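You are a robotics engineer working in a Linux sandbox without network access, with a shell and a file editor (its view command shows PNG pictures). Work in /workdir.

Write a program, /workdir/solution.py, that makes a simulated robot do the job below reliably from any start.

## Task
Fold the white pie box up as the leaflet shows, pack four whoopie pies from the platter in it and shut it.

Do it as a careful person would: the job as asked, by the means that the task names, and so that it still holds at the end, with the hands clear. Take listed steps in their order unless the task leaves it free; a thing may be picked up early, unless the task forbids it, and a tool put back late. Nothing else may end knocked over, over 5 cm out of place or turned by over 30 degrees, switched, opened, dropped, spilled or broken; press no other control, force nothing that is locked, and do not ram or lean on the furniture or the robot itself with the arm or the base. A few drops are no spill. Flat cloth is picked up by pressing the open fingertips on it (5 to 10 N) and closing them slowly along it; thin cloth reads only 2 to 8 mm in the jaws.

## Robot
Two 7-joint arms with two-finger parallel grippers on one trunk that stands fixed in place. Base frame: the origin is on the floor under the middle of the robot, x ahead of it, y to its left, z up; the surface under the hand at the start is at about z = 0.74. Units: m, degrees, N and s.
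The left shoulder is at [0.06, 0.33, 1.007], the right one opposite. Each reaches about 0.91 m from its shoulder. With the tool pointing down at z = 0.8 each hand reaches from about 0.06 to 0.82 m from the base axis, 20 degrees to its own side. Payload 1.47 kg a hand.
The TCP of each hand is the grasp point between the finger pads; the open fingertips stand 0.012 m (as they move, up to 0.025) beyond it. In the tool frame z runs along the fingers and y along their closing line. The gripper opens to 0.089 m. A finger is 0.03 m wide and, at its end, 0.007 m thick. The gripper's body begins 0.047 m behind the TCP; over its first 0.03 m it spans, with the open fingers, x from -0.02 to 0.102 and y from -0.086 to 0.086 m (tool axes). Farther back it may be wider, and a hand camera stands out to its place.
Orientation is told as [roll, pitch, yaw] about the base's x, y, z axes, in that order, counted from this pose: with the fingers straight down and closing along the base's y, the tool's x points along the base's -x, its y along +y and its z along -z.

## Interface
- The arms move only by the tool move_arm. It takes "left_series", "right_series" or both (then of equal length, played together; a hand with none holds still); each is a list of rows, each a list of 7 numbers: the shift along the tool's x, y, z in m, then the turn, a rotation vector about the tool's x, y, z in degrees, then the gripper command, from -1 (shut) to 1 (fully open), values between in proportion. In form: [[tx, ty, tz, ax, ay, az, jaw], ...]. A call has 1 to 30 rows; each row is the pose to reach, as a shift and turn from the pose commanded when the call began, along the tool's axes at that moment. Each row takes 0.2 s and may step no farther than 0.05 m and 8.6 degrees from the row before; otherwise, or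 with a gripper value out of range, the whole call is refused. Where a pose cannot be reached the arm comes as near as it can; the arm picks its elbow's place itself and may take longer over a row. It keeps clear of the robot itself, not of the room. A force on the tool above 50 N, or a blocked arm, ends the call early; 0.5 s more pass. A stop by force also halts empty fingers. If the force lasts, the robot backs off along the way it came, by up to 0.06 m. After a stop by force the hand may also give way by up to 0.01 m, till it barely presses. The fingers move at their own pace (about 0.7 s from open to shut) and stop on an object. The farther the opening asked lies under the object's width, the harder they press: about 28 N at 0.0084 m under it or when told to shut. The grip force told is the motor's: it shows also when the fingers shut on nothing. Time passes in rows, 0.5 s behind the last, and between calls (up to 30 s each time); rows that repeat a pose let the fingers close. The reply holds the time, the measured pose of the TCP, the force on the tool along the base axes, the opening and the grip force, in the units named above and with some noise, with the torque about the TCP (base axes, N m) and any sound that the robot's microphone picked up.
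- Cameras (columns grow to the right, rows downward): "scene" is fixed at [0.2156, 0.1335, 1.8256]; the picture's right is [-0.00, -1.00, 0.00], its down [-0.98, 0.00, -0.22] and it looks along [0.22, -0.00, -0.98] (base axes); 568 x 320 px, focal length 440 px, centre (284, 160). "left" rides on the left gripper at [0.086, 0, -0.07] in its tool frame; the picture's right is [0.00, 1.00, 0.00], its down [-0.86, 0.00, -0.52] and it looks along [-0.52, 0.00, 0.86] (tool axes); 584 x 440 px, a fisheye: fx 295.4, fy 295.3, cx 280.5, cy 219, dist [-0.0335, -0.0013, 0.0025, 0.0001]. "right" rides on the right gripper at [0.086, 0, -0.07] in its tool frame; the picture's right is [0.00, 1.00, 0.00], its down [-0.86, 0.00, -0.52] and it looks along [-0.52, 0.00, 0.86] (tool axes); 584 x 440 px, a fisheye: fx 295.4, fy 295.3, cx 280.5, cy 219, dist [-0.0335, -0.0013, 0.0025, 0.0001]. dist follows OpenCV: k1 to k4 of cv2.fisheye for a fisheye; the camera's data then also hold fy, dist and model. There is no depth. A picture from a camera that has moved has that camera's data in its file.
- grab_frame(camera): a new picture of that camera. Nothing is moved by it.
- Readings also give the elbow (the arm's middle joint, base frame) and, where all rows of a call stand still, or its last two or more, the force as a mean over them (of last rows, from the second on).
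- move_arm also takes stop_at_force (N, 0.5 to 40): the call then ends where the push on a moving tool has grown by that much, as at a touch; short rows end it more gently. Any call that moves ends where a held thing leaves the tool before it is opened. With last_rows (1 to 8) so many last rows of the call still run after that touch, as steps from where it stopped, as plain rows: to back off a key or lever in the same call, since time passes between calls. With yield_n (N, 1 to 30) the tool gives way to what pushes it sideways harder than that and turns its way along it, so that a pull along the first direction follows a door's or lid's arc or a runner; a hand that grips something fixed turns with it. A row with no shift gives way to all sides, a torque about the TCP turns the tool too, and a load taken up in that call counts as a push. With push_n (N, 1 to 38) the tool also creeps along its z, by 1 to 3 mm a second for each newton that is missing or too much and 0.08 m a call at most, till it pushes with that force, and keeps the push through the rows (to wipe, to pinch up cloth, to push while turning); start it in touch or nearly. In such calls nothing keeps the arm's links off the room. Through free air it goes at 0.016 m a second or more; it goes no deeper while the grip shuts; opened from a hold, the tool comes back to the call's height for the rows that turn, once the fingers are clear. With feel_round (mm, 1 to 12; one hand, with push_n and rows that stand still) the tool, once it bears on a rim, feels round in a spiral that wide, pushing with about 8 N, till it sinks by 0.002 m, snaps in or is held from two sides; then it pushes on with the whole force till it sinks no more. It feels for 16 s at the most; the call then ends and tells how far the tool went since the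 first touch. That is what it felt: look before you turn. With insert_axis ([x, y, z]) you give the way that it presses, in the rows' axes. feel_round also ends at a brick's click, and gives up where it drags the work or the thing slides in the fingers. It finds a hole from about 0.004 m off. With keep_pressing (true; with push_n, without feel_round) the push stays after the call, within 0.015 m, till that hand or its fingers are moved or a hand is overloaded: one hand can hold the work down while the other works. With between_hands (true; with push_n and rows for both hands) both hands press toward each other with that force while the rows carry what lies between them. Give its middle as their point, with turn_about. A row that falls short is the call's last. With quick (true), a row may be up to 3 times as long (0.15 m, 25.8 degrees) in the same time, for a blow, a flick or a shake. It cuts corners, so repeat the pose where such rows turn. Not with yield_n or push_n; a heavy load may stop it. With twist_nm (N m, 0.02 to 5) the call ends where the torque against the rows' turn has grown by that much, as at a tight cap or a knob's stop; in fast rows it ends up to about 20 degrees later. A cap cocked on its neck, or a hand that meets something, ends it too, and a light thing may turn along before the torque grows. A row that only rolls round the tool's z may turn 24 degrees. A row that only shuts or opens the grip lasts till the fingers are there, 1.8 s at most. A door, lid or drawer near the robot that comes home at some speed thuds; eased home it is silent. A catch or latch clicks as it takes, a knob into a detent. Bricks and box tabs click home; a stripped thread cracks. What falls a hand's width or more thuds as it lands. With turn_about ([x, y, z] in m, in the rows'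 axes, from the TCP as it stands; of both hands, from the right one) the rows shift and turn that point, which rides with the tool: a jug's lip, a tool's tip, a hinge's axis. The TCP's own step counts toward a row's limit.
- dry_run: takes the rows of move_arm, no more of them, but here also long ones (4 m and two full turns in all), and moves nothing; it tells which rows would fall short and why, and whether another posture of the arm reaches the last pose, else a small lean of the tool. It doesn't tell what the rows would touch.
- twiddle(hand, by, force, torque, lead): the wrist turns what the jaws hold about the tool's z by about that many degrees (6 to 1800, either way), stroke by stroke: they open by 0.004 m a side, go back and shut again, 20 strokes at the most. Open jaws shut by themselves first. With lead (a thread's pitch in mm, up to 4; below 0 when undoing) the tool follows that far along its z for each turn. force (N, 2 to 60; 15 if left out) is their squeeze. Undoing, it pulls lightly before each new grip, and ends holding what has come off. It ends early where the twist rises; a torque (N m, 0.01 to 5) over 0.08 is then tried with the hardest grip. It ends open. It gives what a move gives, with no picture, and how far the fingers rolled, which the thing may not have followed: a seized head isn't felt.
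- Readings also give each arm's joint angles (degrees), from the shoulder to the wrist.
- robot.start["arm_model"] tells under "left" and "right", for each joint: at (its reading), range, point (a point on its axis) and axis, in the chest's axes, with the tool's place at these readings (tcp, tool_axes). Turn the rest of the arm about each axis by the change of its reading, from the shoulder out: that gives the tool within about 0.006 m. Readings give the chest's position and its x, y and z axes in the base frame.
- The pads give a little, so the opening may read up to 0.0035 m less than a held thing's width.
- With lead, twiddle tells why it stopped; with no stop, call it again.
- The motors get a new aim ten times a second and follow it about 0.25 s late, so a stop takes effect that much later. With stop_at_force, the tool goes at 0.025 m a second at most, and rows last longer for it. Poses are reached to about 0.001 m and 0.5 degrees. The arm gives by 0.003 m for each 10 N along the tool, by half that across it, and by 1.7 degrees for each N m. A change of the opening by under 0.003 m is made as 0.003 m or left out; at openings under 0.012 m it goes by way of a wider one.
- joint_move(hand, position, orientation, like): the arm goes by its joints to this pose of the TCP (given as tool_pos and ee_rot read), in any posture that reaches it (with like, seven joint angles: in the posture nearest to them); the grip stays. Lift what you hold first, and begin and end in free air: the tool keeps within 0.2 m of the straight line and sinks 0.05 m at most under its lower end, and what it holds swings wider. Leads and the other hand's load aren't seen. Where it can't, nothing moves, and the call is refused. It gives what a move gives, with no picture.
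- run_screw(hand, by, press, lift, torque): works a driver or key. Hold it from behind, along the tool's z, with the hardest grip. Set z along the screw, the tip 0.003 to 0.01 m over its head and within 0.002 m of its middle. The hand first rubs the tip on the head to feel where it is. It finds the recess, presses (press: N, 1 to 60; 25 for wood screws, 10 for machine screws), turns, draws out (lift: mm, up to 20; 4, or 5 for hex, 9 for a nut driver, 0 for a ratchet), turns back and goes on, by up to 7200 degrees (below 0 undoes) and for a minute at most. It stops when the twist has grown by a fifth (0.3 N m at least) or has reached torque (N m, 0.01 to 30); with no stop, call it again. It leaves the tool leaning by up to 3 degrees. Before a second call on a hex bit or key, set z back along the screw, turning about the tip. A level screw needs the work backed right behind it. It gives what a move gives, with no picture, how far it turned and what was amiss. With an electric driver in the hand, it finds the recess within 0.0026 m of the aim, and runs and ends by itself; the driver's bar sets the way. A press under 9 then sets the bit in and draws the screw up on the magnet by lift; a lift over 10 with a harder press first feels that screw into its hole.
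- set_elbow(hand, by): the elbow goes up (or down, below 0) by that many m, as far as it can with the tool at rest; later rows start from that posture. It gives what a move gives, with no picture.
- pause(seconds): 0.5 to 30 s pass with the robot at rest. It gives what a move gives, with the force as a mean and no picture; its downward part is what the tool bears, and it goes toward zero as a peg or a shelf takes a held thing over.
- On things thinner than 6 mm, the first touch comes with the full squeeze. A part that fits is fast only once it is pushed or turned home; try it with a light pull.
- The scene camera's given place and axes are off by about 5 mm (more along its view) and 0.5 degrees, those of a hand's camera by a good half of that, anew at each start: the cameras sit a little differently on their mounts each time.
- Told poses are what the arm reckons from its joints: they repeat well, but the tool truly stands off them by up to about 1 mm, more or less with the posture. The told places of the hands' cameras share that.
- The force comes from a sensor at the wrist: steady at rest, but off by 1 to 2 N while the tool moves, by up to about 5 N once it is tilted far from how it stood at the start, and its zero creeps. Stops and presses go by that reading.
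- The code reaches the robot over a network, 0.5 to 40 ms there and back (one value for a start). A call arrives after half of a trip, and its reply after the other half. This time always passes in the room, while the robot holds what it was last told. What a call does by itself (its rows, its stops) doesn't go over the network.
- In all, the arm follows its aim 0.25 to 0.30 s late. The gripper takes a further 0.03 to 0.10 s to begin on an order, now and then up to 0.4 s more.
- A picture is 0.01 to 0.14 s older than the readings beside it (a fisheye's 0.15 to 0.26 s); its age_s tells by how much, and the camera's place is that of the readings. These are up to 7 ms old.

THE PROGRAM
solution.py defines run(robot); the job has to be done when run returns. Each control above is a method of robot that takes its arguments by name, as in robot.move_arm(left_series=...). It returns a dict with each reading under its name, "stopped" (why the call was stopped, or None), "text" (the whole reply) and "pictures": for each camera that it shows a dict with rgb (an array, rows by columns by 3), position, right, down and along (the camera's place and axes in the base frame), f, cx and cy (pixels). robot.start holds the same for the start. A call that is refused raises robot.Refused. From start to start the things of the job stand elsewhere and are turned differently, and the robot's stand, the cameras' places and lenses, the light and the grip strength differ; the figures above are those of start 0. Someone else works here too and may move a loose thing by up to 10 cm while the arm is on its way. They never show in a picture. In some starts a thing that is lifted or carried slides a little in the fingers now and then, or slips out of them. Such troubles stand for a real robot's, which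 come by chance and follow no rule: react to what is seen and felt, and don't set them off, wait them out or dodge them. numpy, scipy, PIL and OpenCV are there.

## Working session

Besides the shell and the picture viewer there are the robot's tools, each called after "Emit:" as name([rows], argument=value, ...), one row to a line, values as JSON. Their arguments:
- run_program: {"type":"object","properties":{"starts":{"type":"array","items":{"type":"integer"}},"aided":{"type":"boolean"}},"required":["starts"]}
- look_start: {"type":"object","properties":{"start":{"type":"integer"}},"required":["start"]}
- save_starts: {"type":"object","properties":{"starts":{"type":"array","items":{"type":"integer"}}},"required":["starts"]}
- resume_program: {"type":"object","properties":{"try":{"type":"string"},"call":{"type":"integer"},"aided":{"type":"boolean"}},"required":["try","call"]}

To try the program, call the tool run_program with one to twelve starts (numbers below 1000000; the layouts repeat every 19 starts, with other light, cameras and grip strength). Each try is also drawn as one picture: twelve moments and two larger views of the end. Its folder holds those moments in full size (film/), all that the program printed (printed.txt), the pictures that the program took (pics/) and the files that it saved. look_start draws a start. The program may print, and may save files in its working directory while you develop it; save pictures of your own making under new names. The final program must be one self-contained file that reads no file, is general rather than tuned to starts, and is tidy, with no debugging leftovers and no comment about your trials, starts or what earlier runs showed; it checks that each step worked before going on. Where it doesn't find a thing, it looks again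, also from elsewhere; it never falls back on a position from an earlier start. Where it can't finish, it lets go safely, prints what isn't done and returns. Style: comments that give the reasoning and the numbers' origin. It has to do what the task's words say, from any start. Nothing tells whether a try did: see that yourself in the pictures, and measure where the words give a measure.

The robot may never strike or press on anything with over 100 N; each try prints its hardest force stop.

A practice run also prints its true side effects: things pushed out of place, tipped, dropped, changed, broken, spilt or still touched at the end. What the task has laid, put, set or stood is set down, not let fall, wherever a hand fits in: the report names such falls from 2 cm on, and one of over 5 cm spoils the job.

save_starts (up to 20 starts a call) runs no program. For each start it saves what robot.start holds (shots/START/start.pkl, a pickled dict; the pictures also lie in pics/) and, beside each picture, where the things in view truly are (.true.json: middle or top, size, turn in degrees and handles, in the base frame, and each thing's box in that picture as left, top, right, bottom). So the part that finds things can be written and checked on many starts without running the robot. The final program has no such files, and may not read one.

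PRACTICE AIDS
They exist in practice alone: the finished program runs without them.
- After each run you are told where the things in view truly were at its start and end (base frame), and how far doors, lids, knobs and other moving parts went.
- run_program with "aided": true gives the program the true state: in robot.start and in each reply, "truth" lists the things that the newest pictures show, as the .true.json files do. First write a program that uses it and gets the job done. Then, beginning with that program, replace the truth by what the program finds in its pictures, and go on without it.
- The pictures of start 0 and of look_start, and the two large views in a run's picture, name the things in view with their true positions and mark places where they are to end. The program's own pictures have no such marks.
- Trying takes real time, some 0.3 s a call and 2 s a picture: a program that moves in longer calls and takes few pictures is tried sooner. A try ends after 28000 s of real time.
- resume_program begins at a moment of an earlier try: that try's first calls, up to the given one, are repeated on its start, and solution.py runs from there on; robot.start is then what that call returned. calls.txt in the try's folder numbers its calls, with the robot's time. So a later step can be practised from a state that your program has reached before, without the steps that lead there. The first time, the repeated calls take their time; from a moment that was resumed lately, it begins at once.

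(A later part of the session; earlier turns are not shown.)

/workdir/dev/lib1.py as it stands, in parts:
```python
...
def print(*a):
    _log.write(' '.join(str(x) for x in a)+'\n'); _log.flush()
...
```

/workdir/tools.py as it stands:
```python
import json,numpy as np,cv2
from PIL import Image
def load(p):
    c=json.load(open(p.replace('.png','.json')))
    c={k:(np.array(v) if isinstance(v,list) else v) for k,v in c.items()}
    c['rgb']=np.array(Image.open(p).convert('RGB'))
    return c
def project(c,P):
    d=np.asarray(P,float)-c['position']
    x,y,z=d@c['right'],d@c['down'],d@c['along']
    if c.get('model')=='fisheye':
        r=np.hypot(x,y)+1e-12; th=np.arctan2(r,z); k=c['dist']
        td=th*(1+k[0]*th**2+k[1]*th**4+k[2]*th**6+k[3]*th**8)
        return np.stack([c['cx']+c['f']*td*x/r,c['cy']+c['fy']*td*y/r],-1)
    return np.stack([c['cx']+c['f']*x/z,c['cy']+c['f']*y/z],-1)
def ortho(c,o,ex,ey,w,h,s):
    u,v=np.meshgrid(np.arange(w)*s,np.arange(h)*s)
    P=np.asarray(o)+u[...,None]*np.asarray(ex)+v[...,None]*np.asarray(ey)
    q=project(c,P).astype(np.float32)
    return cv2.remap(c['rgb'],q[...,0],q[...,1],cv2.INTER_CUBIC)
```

```bash
cd /workdir; cat runs/033_start0/log.txt | cut -c1-330; cat runs/033_start0/printed.txt; python - <<'E'
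import json,numpy as np
for s in range(19):
    T={}
    for c in ('scene','left','right'):
        for t in json.load(open(f'shots/{s}/pics/000_{c}.true.json'))['things']:
            T[t['name']]=t
    b=T['white pie box'];p=T['platter'];l=T.get('leaflet')
    print(s,b['centre'][:2],b['yaw'],'| pl',p['centre'][:2],p['yaw'],'| leaf',l and (l['centre'][:2],l['yaw']), [k for k in T if 'white' not in k])
E
```

```text
     left [19.0, -9.5, -44.4, 136.9, -8.8, 50.2, 70.4]
#6 table l t339.8 tip [  0.5 398.9  -0.1] err [0. 0. 0.] F [0.2 0.7 0.4] w 0.0402 0.0
#9 press r t345.4 tip [406.5 354.2 746.1] err [ 4.1  6.6 22.9] F [ 1.1 -1.1 22.6] w 0.0 22.2
#10 lift l t347.2 tip [ -0.9 390.7  -0. ] err [-0.5  7.5  2.6] F [-0.9 14.5  3.3] w 0.0402 0.6
#10  {'left lid wing': 92.1, 'right lid wing': 92.6, 'left back ear': 84.3, 'right back ear': 83.5, 'left side': 88.9, 'right side': 88.9, 'inner wall': 94.8} [0.421, 0.131, 0.742] 0.0 0
   ds 0.10420638050921102
#11 lift l t352.5 tip [ -0.2 348.3  32.4] err [0.  2.  1.3] F [1.1 4.3 0.4] w 0.0402 0.0
#11  {'lid flap': 91.7, 'left lid wing': 92.1, 'right lid wing': 92.6, 'left back ear': 84.3, 'right back ear': 83.5, 'left side': 88.9, 'right side': 88.9, 'inner wall': 94.8} [0.421, 0.131, 0.742] 0.0 0
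#12 lift l t354.2 tip [ -0.3 388.9  15.9] err [-0.2 -0.5  0.1] F [ 0.8  0.4 -0.7] w 0.0402 0.1
#12  {'lid flap': 44.8, 'left lid wing': 92.1, 'right lid wing': 92.6, 'left back ear': 84.3, 'right back ear': 83.5, 'left side': 88.9, 'right side': 88.9, 'inner wall': 94.8} [0.421, 0.131, 0.742] 0.0 0
n 3.6047329277115834
#17 FLAP {'lid flap': 44.8, 'left back ear': 84.3, 'right back ear': 83.5, 'left side': 88.9, 'right side': 88.9, 'wall top': 84.4, 'inner wall': 94.8, 'front wall': 89.5, 'left front ear': 89.6} [0.421, 0.13, 0.742] 0.0 0
#20 press r t364.7 tip [420.4 140.7 744.2] err [3.2 3.9 9.6] F [ 1.1  1.3 13.6] w 0.0 22.3
#23 pinch l t369.0 tip [ 86.8 270.3  20.4] err [-0.2  0.4  0.7] F [1.1 1.4 2.7] w 0.0027 25.0
#23  {'right lid wing': 90.1, 'inner wall': 94.8, 'left side': 88.9, 'front wall': 89.5, 'right side': 88.9, 'wall top': 84.4, 'left front ear': 89.6, 'right front ear': 89.6, 'lid flap': 44.8} [0.421, 0.131, 0.741] 0.0 0
#24 up l t375.6 tip [ 85.9  84.5 175.8] err [-1.1  0.1  0.1] F [-1.7  2.7 -0.4] w 0.0027 24.8
#25  {'right lid wing': 90.1, 'inner wall': 94.8, 'left side': 88.9, 'front wall': 89.5, 'wall top': 84.4, 'right side': 88.9, 'back wall': 85.9, 'lid': 2.7, 'left front ear': 89.6, 'right front ear': 89.6} [0.421, 0.131, 0.741] 0.0 0
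     left [66.9, 35.9, -34.4, 96.6, -31.4, 92.3, 131.3]
#26 down l t378.5 tip [ 87.4 228.  116.5] err [ 0.3 -0.1  0.6] F [2.4 1.9 2.1] w 0.0031 24.4
#26  {'right lid wing': 90.2, 'inner wall': 94.8, 'left side': 88.9, 'front wall': 89.5, 'wall top': 84.4, 'right side': 88.9, 'lid': 1.3, 'left front ear': 89.6, 'right front ear': 89.6, 'lid flap': 44.8} [0.421, 0.131, 0.741] 0.0 0
#28  {'inner wall': 94.8, 'left side': 88.9, 'front wall': 89.5, 'wall top': 84.4, 'right side': 88.9, 'left front ear': 89.6, 'right front ear': 89.6, 'left back ear': 84.4, 'right back ear': 83.6, 'back wall': 31.2} [0.421, 0.131, 0.741] 0.0 0
#33 LID UP {'wall top': 84.4, 'right lid wing': 90.3, 'front wall': 89.5, 'inner wall': 94.8, 'right front ear': 89.6, 'left front ear': 89.6, 'lid flap': 44.8, 'right back ear': 83.6, 'left lid wing': 92.1, 'right side': 88.9, 'left side': 88.9} [0.421, 0.13, 0.741] 0.0 0
     right [10.9, 19.8, 29.5, 131.7, 5.5, 21.5, 123.6]
     left [81.2, -35.1, -113.9, 132.6, -8.9, 49.5, 64.4]
#39 g45 l t402.4 tip [ -0.6   3.2 154.4] err [-0.6  0.1 -1.5] F [-0.   2.4  0.8] w 0.0 22.5
#40  {'wall top': 84.4, 'front wall': 89.5, 'inner wall': 94.8, 'lid': 44.5, 'lid flap': 44.8, 'right front ear': 89.6, 'left front ear': 89.6, 'right lid wing': 90.3, 'left lid wing': 92.0, 'right side': 88.9, 'left side': 88.9} [0.42, 0.131, 0.742] 0.0 0
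#42 g62 l t405.4 tip [  0.2 -22.2 119.9] err [ 0.2  0.3 -1.3] F [0.4 0.9 0.9] w 0.0 21.3
#42  {'lid': 60.6, 'lid flap': 44.8, 'right lid wing': 90.3, 'left lid wing': 92.0, 'wall top': 84.4, 'inner wall': 94.8, 'front wall': 89.5, 'right side': 88.9, 'left side': 88.9, 'right front ear': 89.6, 'left front ear': 89.6} [0.42, 0.126, 0.741] 0.0 0
#44 take r t408.6 tip [  -0.2 -105.5  122.7] err [-0.1 -0.  -0.7] F [0.5 0.  0.5] w 0.0 22.3
#45  {'lid flap': 45.3, 'lid': 63.8, 'wall top': 84.4, 'right lid wing': 90.3, 'left lid wing': 92.0, 'front wall': 89.5, 'inner wall': 94.8, 'right front ear': 89.6, 'left front ear': 89.6, 'right side': 88.9} [0.42, 0.13, 0.741] 0.0 0
#48 back l t413.0 tip [  0.1 113.6  38.7] err [ 0.1  1.1 -1.1] F [0.2 1.8 0. ] w 0.0 21.7
#49  {'lid flap': 46.0, 'back wall': 90.4, 'right back ear': 89.9, 'left back ear': 89.9, 'wall top': 84.4, 'lid': 63.3, 'front wall': 89.5, 'inner wall': 94.8, 'right front ear': 89.6, 'left front ear': 89.6} [0.42, 0.132, 0.741] 0.0 0
#50 g63 f60 r t414.2 tip [   0.4 -103.6  118.6] err [ 0.9 -0.7 -0.8] F [ 0.  -1.6  1.1] w 0.0 21.9
#50  l t414.2 tip [  0.1 112.9  38.5] err [ 0.2  1.3 -1.4] F [0.1 3.1 0. ] w 0.0 22.2
#50  {'lid flap': 57.6, 'back wall': 90.4, 'right back ear': 89.9, 'left back ear': 89.9, 'wall top': 84.4, 'lid': 63.2, 'front wall': 89.5, 'inner wall': 94.8, 'right front ear': 89.6, 'left front ear': 89.6} [0.42, 0.132, 0.741] 0.0 0
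#51 g63 f70 r t415.3 tip [  -0.8 -100.5  115.5] err [ 0.  -0.8  0. ] F [-0.1 -2.6  1.3] w 0.0 22.4
#51  l t415.3 tip [  0.2 112.5  38.4] err [ 0.4  1.5 -1.5] F [0.2 4.1 0.1] w 0.0 22.2
#51  {'lid flap': 69.7, 'back wall': 90.0, 'right back ear': 89.6, 'left back ear': 89.6, 'wall top': 84.4, 'lid': 63.3, 'inner wall': 94.8, 'front wall': 89.5, 'right front ear': 89.6, 'left front ear': 89.6} [0.42, 0.131, 0.741] -1.0 0
#52 g63 f80 r t416.4 tip [ -0.2 -96.9 112.2] err [ 1.  -0.9  0.1] F [-0.4 -2.9  1.6] w 0.0 21.8
#52  l t416.4 tip [  0.2 112.   38.4] err [ 0.4  1.6 -1.6] F [ 0.7  4.5 -0.1] w 0.0 22.1
#52  {'lid flap': 80.8, 'back wall': 89.8, 'right back ear': 89.6, 'left back ear': 89.6, 'wall top': 84.4, 'inner wall': 94.8, 'lid': 63.5, 'front wall': 89.5, 'right front ear': 89.6, 'left front ear': 89.6} [0.42, 0.131, 0.741] 0.0 0
#53 g64 f90 r t417.5 tip [ -0.  -94.3 106.4] err [ 1.4 -1.6  0.1] F [-0.4 -3.8  2.1] w 0.0 22.3
#53  l t417.5 tip [ -0.1 111.4  38.6] err [ 0.2  1.6 -1.4] F [0.5 5.2 0.1] w 0.0 21.8
#53  {'lid flap': 93.0, 'back wall': 89.6, 'right back ear': 89.6, 'wall top': 84.4, 'left back ear': 89.6, 'inner wall': 94.8, 'front wall': 89.5, 'lid': 64.7, 'right front ear': 89.6, 'left front ear': 89.6} [0.42, 0.13, 0.742] 0.0 0
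#54 g66 f100 r t418.9 tip [ -1.2 -91.8  98.2] err [ 0.4 -1.8 -0.2] F [ 0.5 -4.   1.9] w 0.0 21.8
#54  l t418.9 tip [ -0.1 111.5  38.6] err [ 0.2  2.  -1.4] F [0.3 5.3 0.2] w 0.0 22.0
#54  {'lid flap': 103.2, 'back wall': 89.6, 'wall top': 84.4, 'right back ear': 89.6, 'left back ear': 89.6, 'inner wall': 94.8, 'front wall': 89.5, 'lid': 66.9, 'right front ear': 89.6, 'left front ear': 89.6} [0.419, 0.13, 0.742] -1.0 0
#55 g70 f104 r t420.4 tip [ -1.1 -92.6  85.6] err [ 0.4 -1.5 -0.4] F [ 0.  -3.5  1.6] w 0.0 22.1
#55  l t420.4 tip [  0.  111.4  38.8] err [ 0.3  2.  -1.2] F [0.5 5.  0.2] w 0.0 22.4
#55  {'lid flap': 109.1, 'back wall': 89.5, 'wall top': 84.4, 'right back ear': 89.6, 'left back ear': 89.6, 'inner wall': 94.8, 'front wall': 89.5, 'right front ear': 89.6, 'left front ear': 89.6, 'lid': 71.0} [0.419, 0.13, 0.742] -1.0 0
#56 g74 f104 r t422.0 tip [ -1.1 -94.5  73.7] err [ 0.3 -1.4 -0.2] F [ 0.4 -3.   1. ] w 0.0 21.8
#56  l t422.0 tip [  0.1 111.1  38.8] err [ 0.5  1.8 -1.2] F [0.6 4.4 0.1] w 0.0 21.4
#56  {'lid flap': 109.5, 'back wall': 89.4, 'wall top': 84.4, 'inner wall': 94.8, 'front wall': 89.5, 'right back ear': 89.6, 'left back ear': 89.6, 'right front ear': 89.6, 'left front ear': 89.6, 'lid': 74.8} [0.419, 0.129, 0.742] -1.0 0
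#57 g77 f103 r t423.3 tip [ -1.5 -96.3  64.7] err [-0.1 -1.8 -0.1] F [ 0.2 -2.5  0.8] w 0.0 21.7
#57  l t423.3 tip [  0.  111.   38.7] err [ 0.4  1.7 -1.3] F [0.5 4.3 0.2] w 0.0 21.9
#57  {'lid flap': 108.2, 'wall top': 84.4, 'back wall': 89.5, 'inner wall': 94.8, 'front wall': 89.5, 'right back ear': 89.6, 'left back ear': 89.6, 'right front ear': 89.6, 'left front ear': 89.6, 'lid': 77.7} [0.419, 0.129, 0.742] -1.0 0
#58 g80 f101 r t424.6 tip [ -1.1 -97.8  54.3] err [ 0.1 -2.  -1.4] F [ 0.5 -2.8  0.6] w 0.0 22.7
#58  l t424.6 tip [  0.1 110.9  38.7] err [ 0.5  1.7 -1.3] F [0.5 4.2 0.1] w 0.0 21.4
#58  {'lid flap': 106.5, 'wall top': 84.4, 'back wall': 89.4, 'front wall': 89.5, 'inner wall': 94.8, 'right back ear': 89.6, 'left back ear': 89.6, 'right front ear': 89.6, 'left front ear': 89.6, 'lid': 81.0} [0.419, 0.129, 0.742] -1.0 0
#60 let go {'lid flap': 91.4, 'wall top': 84.4, 'back wall': 86.6, 'front wall': 89.4, 'inner wall': 94.8, 'right back ear': 89.3, 'left back ear': 89.3, 'right front ear': 89.6, 'left front ear': 89.6, 'lid': 82.6, 'right lid wing': 90.3} [0.42, 0.129, 0.742] 0.0 0
#62 wait {'back wall': 86.6, 'lid flap': 91.4, 'right back ear': 89.3, 'left back ear': 89.3, 'wall top': 84.4, 'lid': 82.6, 'inner wall': 94.8, 'front wall': 89.4, 'right front ear': 89.6, 'left front ear': 89.6} [0.42, 0.129, 0.742] 0.0 0
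#63 z80 r t430.4 tip [  0.2 -66.4  80. ] err [ 0.2 -0.4 -0. ] F [0.3 0.2 0.2] w 0.0 22.4
#63  {'back wall': 86.9, 'lid flap': 91.2, 'wall top': 84.4, 'right back ear': 89.4, 'left back ear': 89.4, 'inner wall': 94.8, 'lid': 85.0, 'front wall': 89.4, 'right front ear': 89.6, 'left front ear': 89.6} [0.42, 0.128, 0.742] 0.0 0
#64 z70 r t431.7 tip [  0.9 -66.7  69.5] err [ 0.9 -0.7 -0.5] F [0.4 0.4 0.7] w 0.0 22.0
#64  {'back wall': 87.1, 'wall top': 84.4, 'lid flap': 90.3, 'inner wall': 94.8, 'front wall': 89.4, 'right back ear': 89.4, 'left back ear': 89.4, 'lid': 87.8, 'right front ear': 89.6, 'left front ear': 89.6} [0.42, 0.128, 0.741] 0.0 0
#65 z62 r t432.8 tip [  0.2 -66.4  62.2] err [ 0.2 -0.4  0.2] F [0.6 0.  0.8] w 0.0 22.2
#65  {'back wall': 87.3, 'wall top': 84.4, 'lid flap': 89.1, 'inner wall': 94.8, 'front wall': 89.5, 'right back ear': 89.5, 'lid': 90.0, 'left back ear': 89.5, 'right front ear': 89.6, 'left front ear': 89.6} [0.42, 0.128, 0.741] 0.0 0
#66 z57 r t433.9 tip [ -0.1 -66.3  56.8] err [-0.1 -0.3 -0.2] F [ 0.5 -0.1  1. ] w 0.0 22.0
#66  {'wall top': 84.4, 'back wall': 87.5, 'lid flap': 87.9, 'inner wall': 94.8, 'front wall': 89.5, 'lid': 91.6, 'right back ear': 89.5, 'left back ear': 89.5, 'right front ear': 89.6, 'left front ear': 89.6} [0.42, 0.128, 0.741] 0.0 0
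#67 z54 r t435.0 tip [ -0.1 -66.2  53.9] err [-0.1 -0.2 -0.1] F [0.5 0.4 1.2] w 0.0 22.1
#67  {'wall top': 84.4, 'back wall': 87.5, 'lid flap': 87.2, 'inner wall': 94.8, 'front wall': 89.5, 'lid': 92.5, 'right back ear': 89.6, 'left back ear': 89.6, 'right front ear': 89.6, 'left front ear': 89.6} [0.42, 0.128, 0.741] 0.0 0
#68 z53 r t435.9 tip [  0.2 -66.6  53.5] err [ 0.2 -0.6  0.5] F [0.4 0.5 1.3] w 0.0 21.9
#68  {'wall top': 84.4, 'back wall': 87.5, 'lid flap': 87.0, 'inner wall': 94.8, 'front wall': 89.5, 'lid': 92.7, 'right back ear': 89.6, 'left back ear': 89.6, 'right front ear': 89.6, 'left front ear': 89.6} [0.42, 0.128, 0.741] 0.0 0
#70 off {'back wall': 87.5, 'wall top': 84.4, 'lid flap': 87.0, 'inner wall': 94.8, 'front wall': 89.5, 'right back ear': 89.6, 'left back ear': 89.6, 'lid': 92.8, 'right front ear': 89.6, 'left front ear': 89.6} [0.42, 0.128, 0.742] 0.0 0
#74 free {'wall top': 84.4, 'lid flap': 87.0, 'front wall': 89.5, 'inner wall': 94.8, 'right front ear': 89.6, 'left front ear': 89.6, 'lid': 92.8, 'back wall': 87.5, 'right back ear': 89.6, 'left back ear': 89.6} [0.42, 0.128, 0.742] 0.0 0
#76 SHUT {'wall top': 84.4, 'lid flap': 87.0, 'front wall': 89.5, 'inner wall': 94.8, 'right front ear': 89.6, 'left front ear': 89.6, 'lid': 92.8, 'back wall': 87.5, 'right back ear': 89.6, 'left back ear': 89.6} [0.42, 0.128, 0.742] 0.0 0
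0 [0.443, 0.244] -5.0 | pl [0.537, -0.167] 32.0 | leaf ([0.745, 0.223], -92.0) ['whoopie pie', 'platter', 'leaflet']
1 [0.485, 0.202] 11.0 | pl [0.541, -0.171] 60.0 | leaf None ['whoopie pie', 'platter']
2 [0.391, 0.222] 20.0 | pl [0.522, -0.137] -58.0 | leaf ([0.687, 0.251], -88.0) ['whoopie pie', 'platter', 'leaflet']
3 [0.388, 0.124] -21.0 | pl [0.406, -0.27] -147.0 | leaf ([0.768, 0.185], -95.0) ['whoopie pie', 'leaflet', 'platter']
4 [0.506, 0.218] 0.0 | pl [0.494, -0.193] -25.0 | leaf None ['whoopie pie', 'platter']
5 [0.464, 0.189] -18.0 | pl [0.37, -0.131] -64.0 | leaf None ['whoopie pie', 'platter']
6 [0.363, 0.136] 11.0 | pl [0.451, -0.199] 4.0 | leaf None ['whoopie pie', 'platter']Traceback (most recent call last):
  File "<stdin>", line 7, in <module>
KeyError: 'platter'
```

```bash
cd /workdir; cat > /tmp/v/o.py <<'E'
import sys; sys.path.insert(0,'/workdir')
from tools import *
ims=[]
for s in range(19):
    c=load(f'shots/{s}/pics/000_left.png')
    im=ortho(c,(0.85,0.75,0.74),(0,-1,0),(-1,0,0),380,240,0.003)
    f=cv2.GaussianBlur(im.astype(np.float32),(0,0),1)
    ch=(f[...,2]-f[...,0])/(f[...,2]+f[...,0]+10)
    g=np.clip(128+ch*500,0,255).astype(np.uint8)
    im=im.copy(); cv2.putText(im,str(s),(4,20),0,.7,(255,255,0),2)
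    ims.append(np.hstack([im,cv2.applyColorMap(g,cv2.COLORMAP_JET)[...,::-1]]))
ims.append(ims[0]*0)
Image.fromarray(np.vstack([np.hstack(ims[i:i+2]) for i in range(0,10,2)])).save('/tmp/v/a.png')
Image.fromarray(np.vstack([np.hstack(ims[i:i+2]) for i in range(10,20,2)])).save('/tmp/v/b.png')
E
python /tmp/v/o.py
```

```text
(no output)
```

View /tmp/v/a.png

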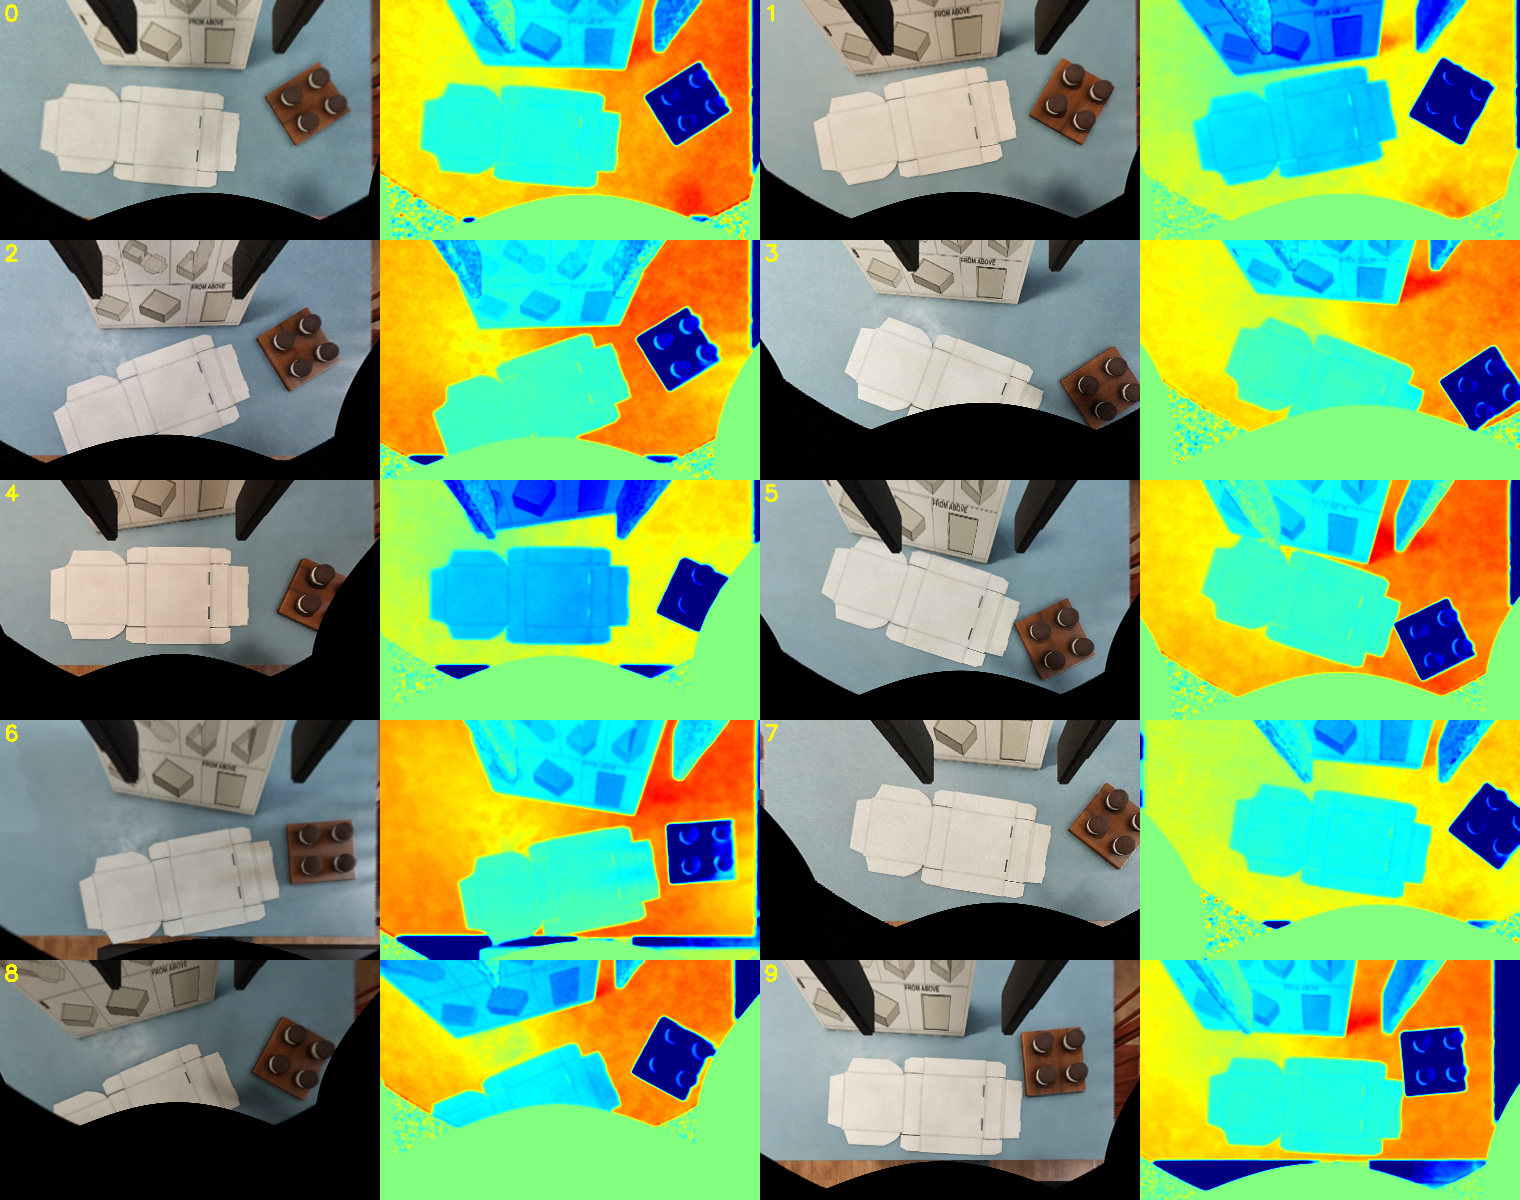

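View /tmp/v/b.png

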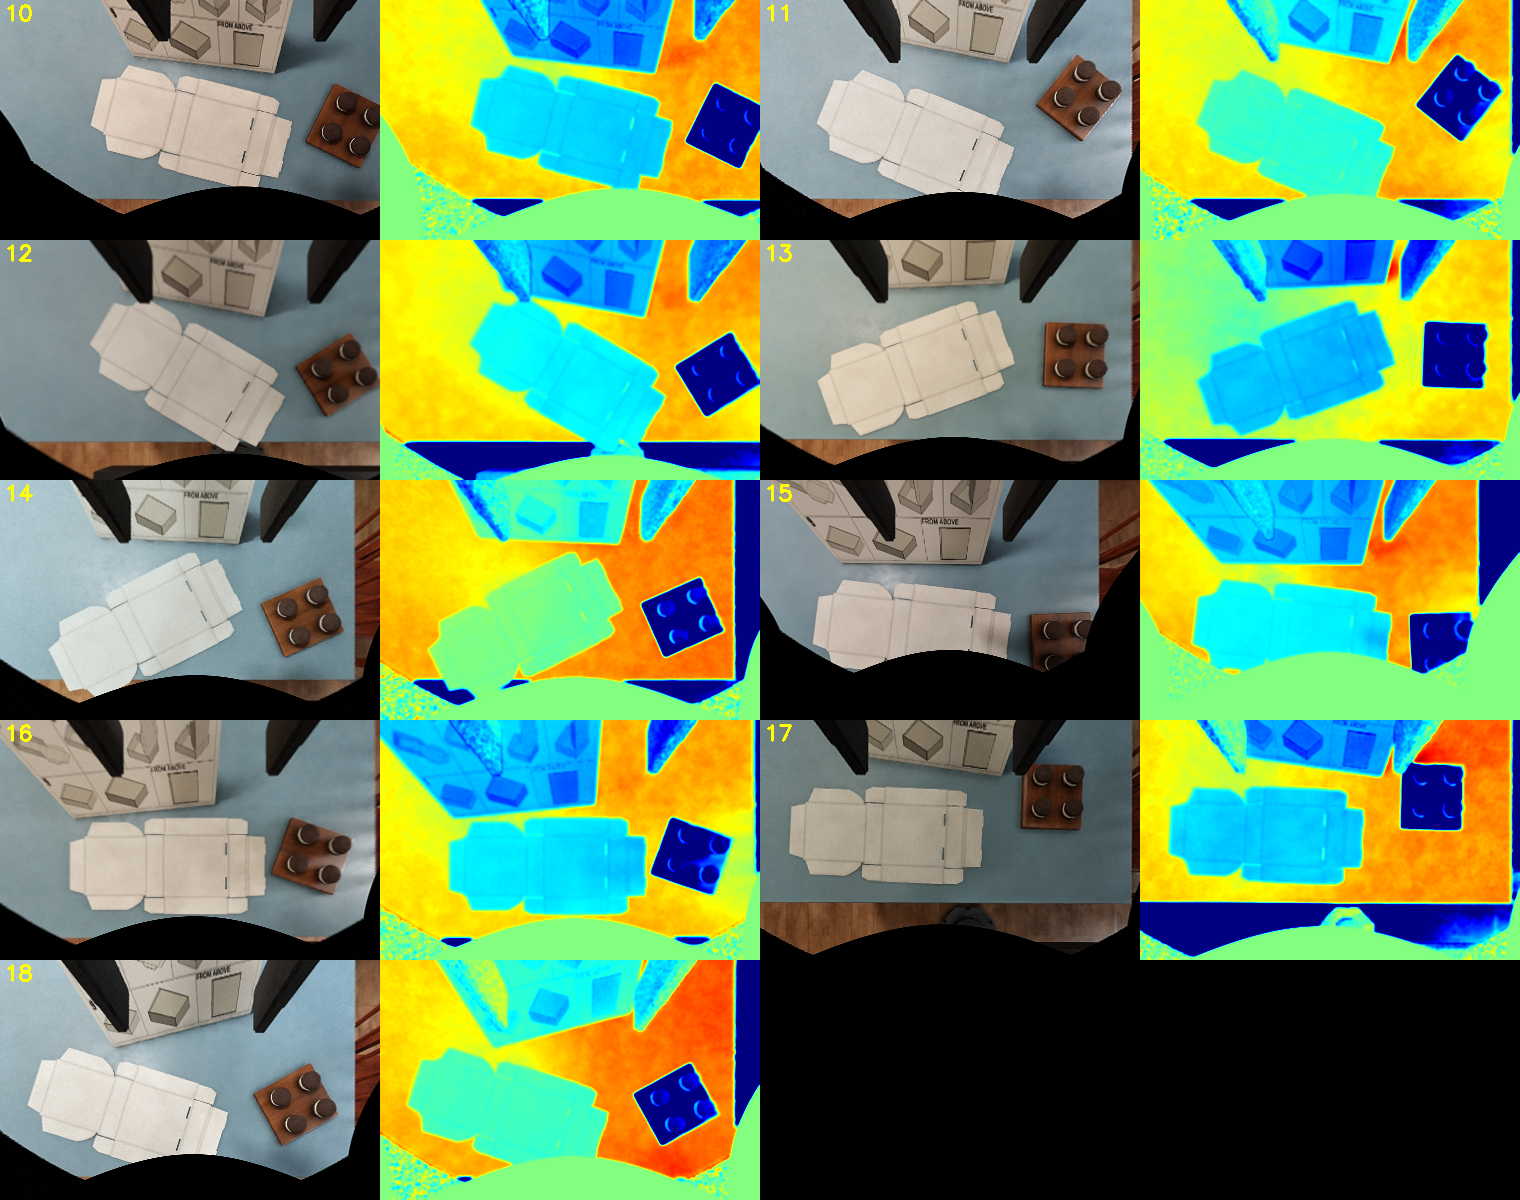

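```bash
cd /workdir; ls runs/027_start0/pics runs/034_start0/pics | grep png | tr '\n' ' '; cat > /tmp/v/o.py <<'E'
import sys,glob; sys.path.insert(0,'/workdir')
from tools import *
ims=[]
for p in sys.argv[1:]:
    c=load(p); im=c['rgb'][::-1,::-1].copy()
    f=cv2.GaussianBlur(im.astype(np.float32),(0,0),.8)
    ch=(f[...,2]-f[...,0])/(f[...,2]+f[...,0]+10)
    g=np.clip(128+ch*500,0,255).astype(np.uint8)
    ims.append(np.hstack([im,cv2.applyColorMap(g,cv2.COLORMAP_JET)[...,::-1]]))
Image.fromarray(np.vstack(ims)).save('/tmp/v/a.png')
E
python /tmp/v/o.py $(ls runs/027_start0/pics/*right.png | tail -1) runs/033_start0/pics/276_right.png runs/033_start0/pics/305_right.png; grep -h "left \[\|right \[\|>>" runs/0{23,29,30}_start0/log.txt | cut -c1-300
```

```text
139_scene.png 144_right.png 157_right.png 268_scene.png 274_right.png 278_right.png 288_right.png 292_right.png 302_right.png 306_right.png 316_right.png 321_right.png 325_right.png      left [61.1, -37.5, -75.8, 136.4, -42.3, 61.9, -168.3]
     right [84.8, 34.8, -42.5, 91.5, 25.3, 63.7, -143.9]
     right [89.8, 45.4, -34.3, 77.3, 26.2, 65.1, -126.2]
     left [121.1, -40.9, -103.3, 117.4, -47.0, 61.3, -139.6]
     right [47.4, 17.5, -2.1, 112.2, 0.7, 50.5, -43.9]
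   >> 86 ['stopped in row 3 (right hand): the held thing left the tool; the commanded pose is now the measured one']
   >> 89 ['stopped in row 3 (right hand): the held thing left the tool; the commanded pose is now the measured one']
   >> 33 ['stops so far: 1, the hardest at 55 N', 'stopped in row 12 (left hand): the force on the tool passed its limit at 55 N (the readings are from after the stop) (hand on the other arm); the commanded pose is now the measured one']
   >> 34 ['stops so far: 1, the hardest at 55 N']
     left [43.9, -54.3, -54.2, 163.3, -46.4, 65.7, -150.8]
     right [43.5, 65.1, 24.4, 69.4, -2.7, 17.4, -128.5]
   >> 35 ['stops so far: 1, the hardest at 55 N']
   >> 36 ['stops so far: 1, the hardest at 55 N']
   >> 37 ['stops so far: 1, the hardest at 55 N']
   >> 40 ['stops so far: 2, the hardest at 61 N', 'stopped in row 6 (right hand): the force on the tool passed its limit at 61 N (the readings are from after the stop) (hand on the other arm); the commanded pose is now the measured one']
   >> 41 ['stops so far: 2, the hardest at 61 N']
   >> 42 ['stops so far: 2, the hardest at 61 N']
   >> 43 ['stops so far: 2, the hardest at 61 N']
   >> 44 ['stops so far: 2, the hardest at 61 N']
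     left [41.2, -54.2, -54.6, 163.5, -46.8, 64.9, -154.4]
     right [39.8, 62.6, 27.5, 77.2, 24.3, 9.4, 23.3]
     left [102.2, -37.8, -100.2, 122.1, -44.8, 59.2, -154.5]
     right [30.7, 64.8, 37.2, 85.8, -23.4, 3.4, -117.8]
     left [18.5, -9.5, -44.0, 137.0, -9.0, 50.0, 69.8]
     left [19.9, -6.9, -42.9, 142.3, -6.8, 42.7, 71.4]
     right [29.3, 65.8, 38.5, 84.9, -25.9, 4.3, -117.0]
```

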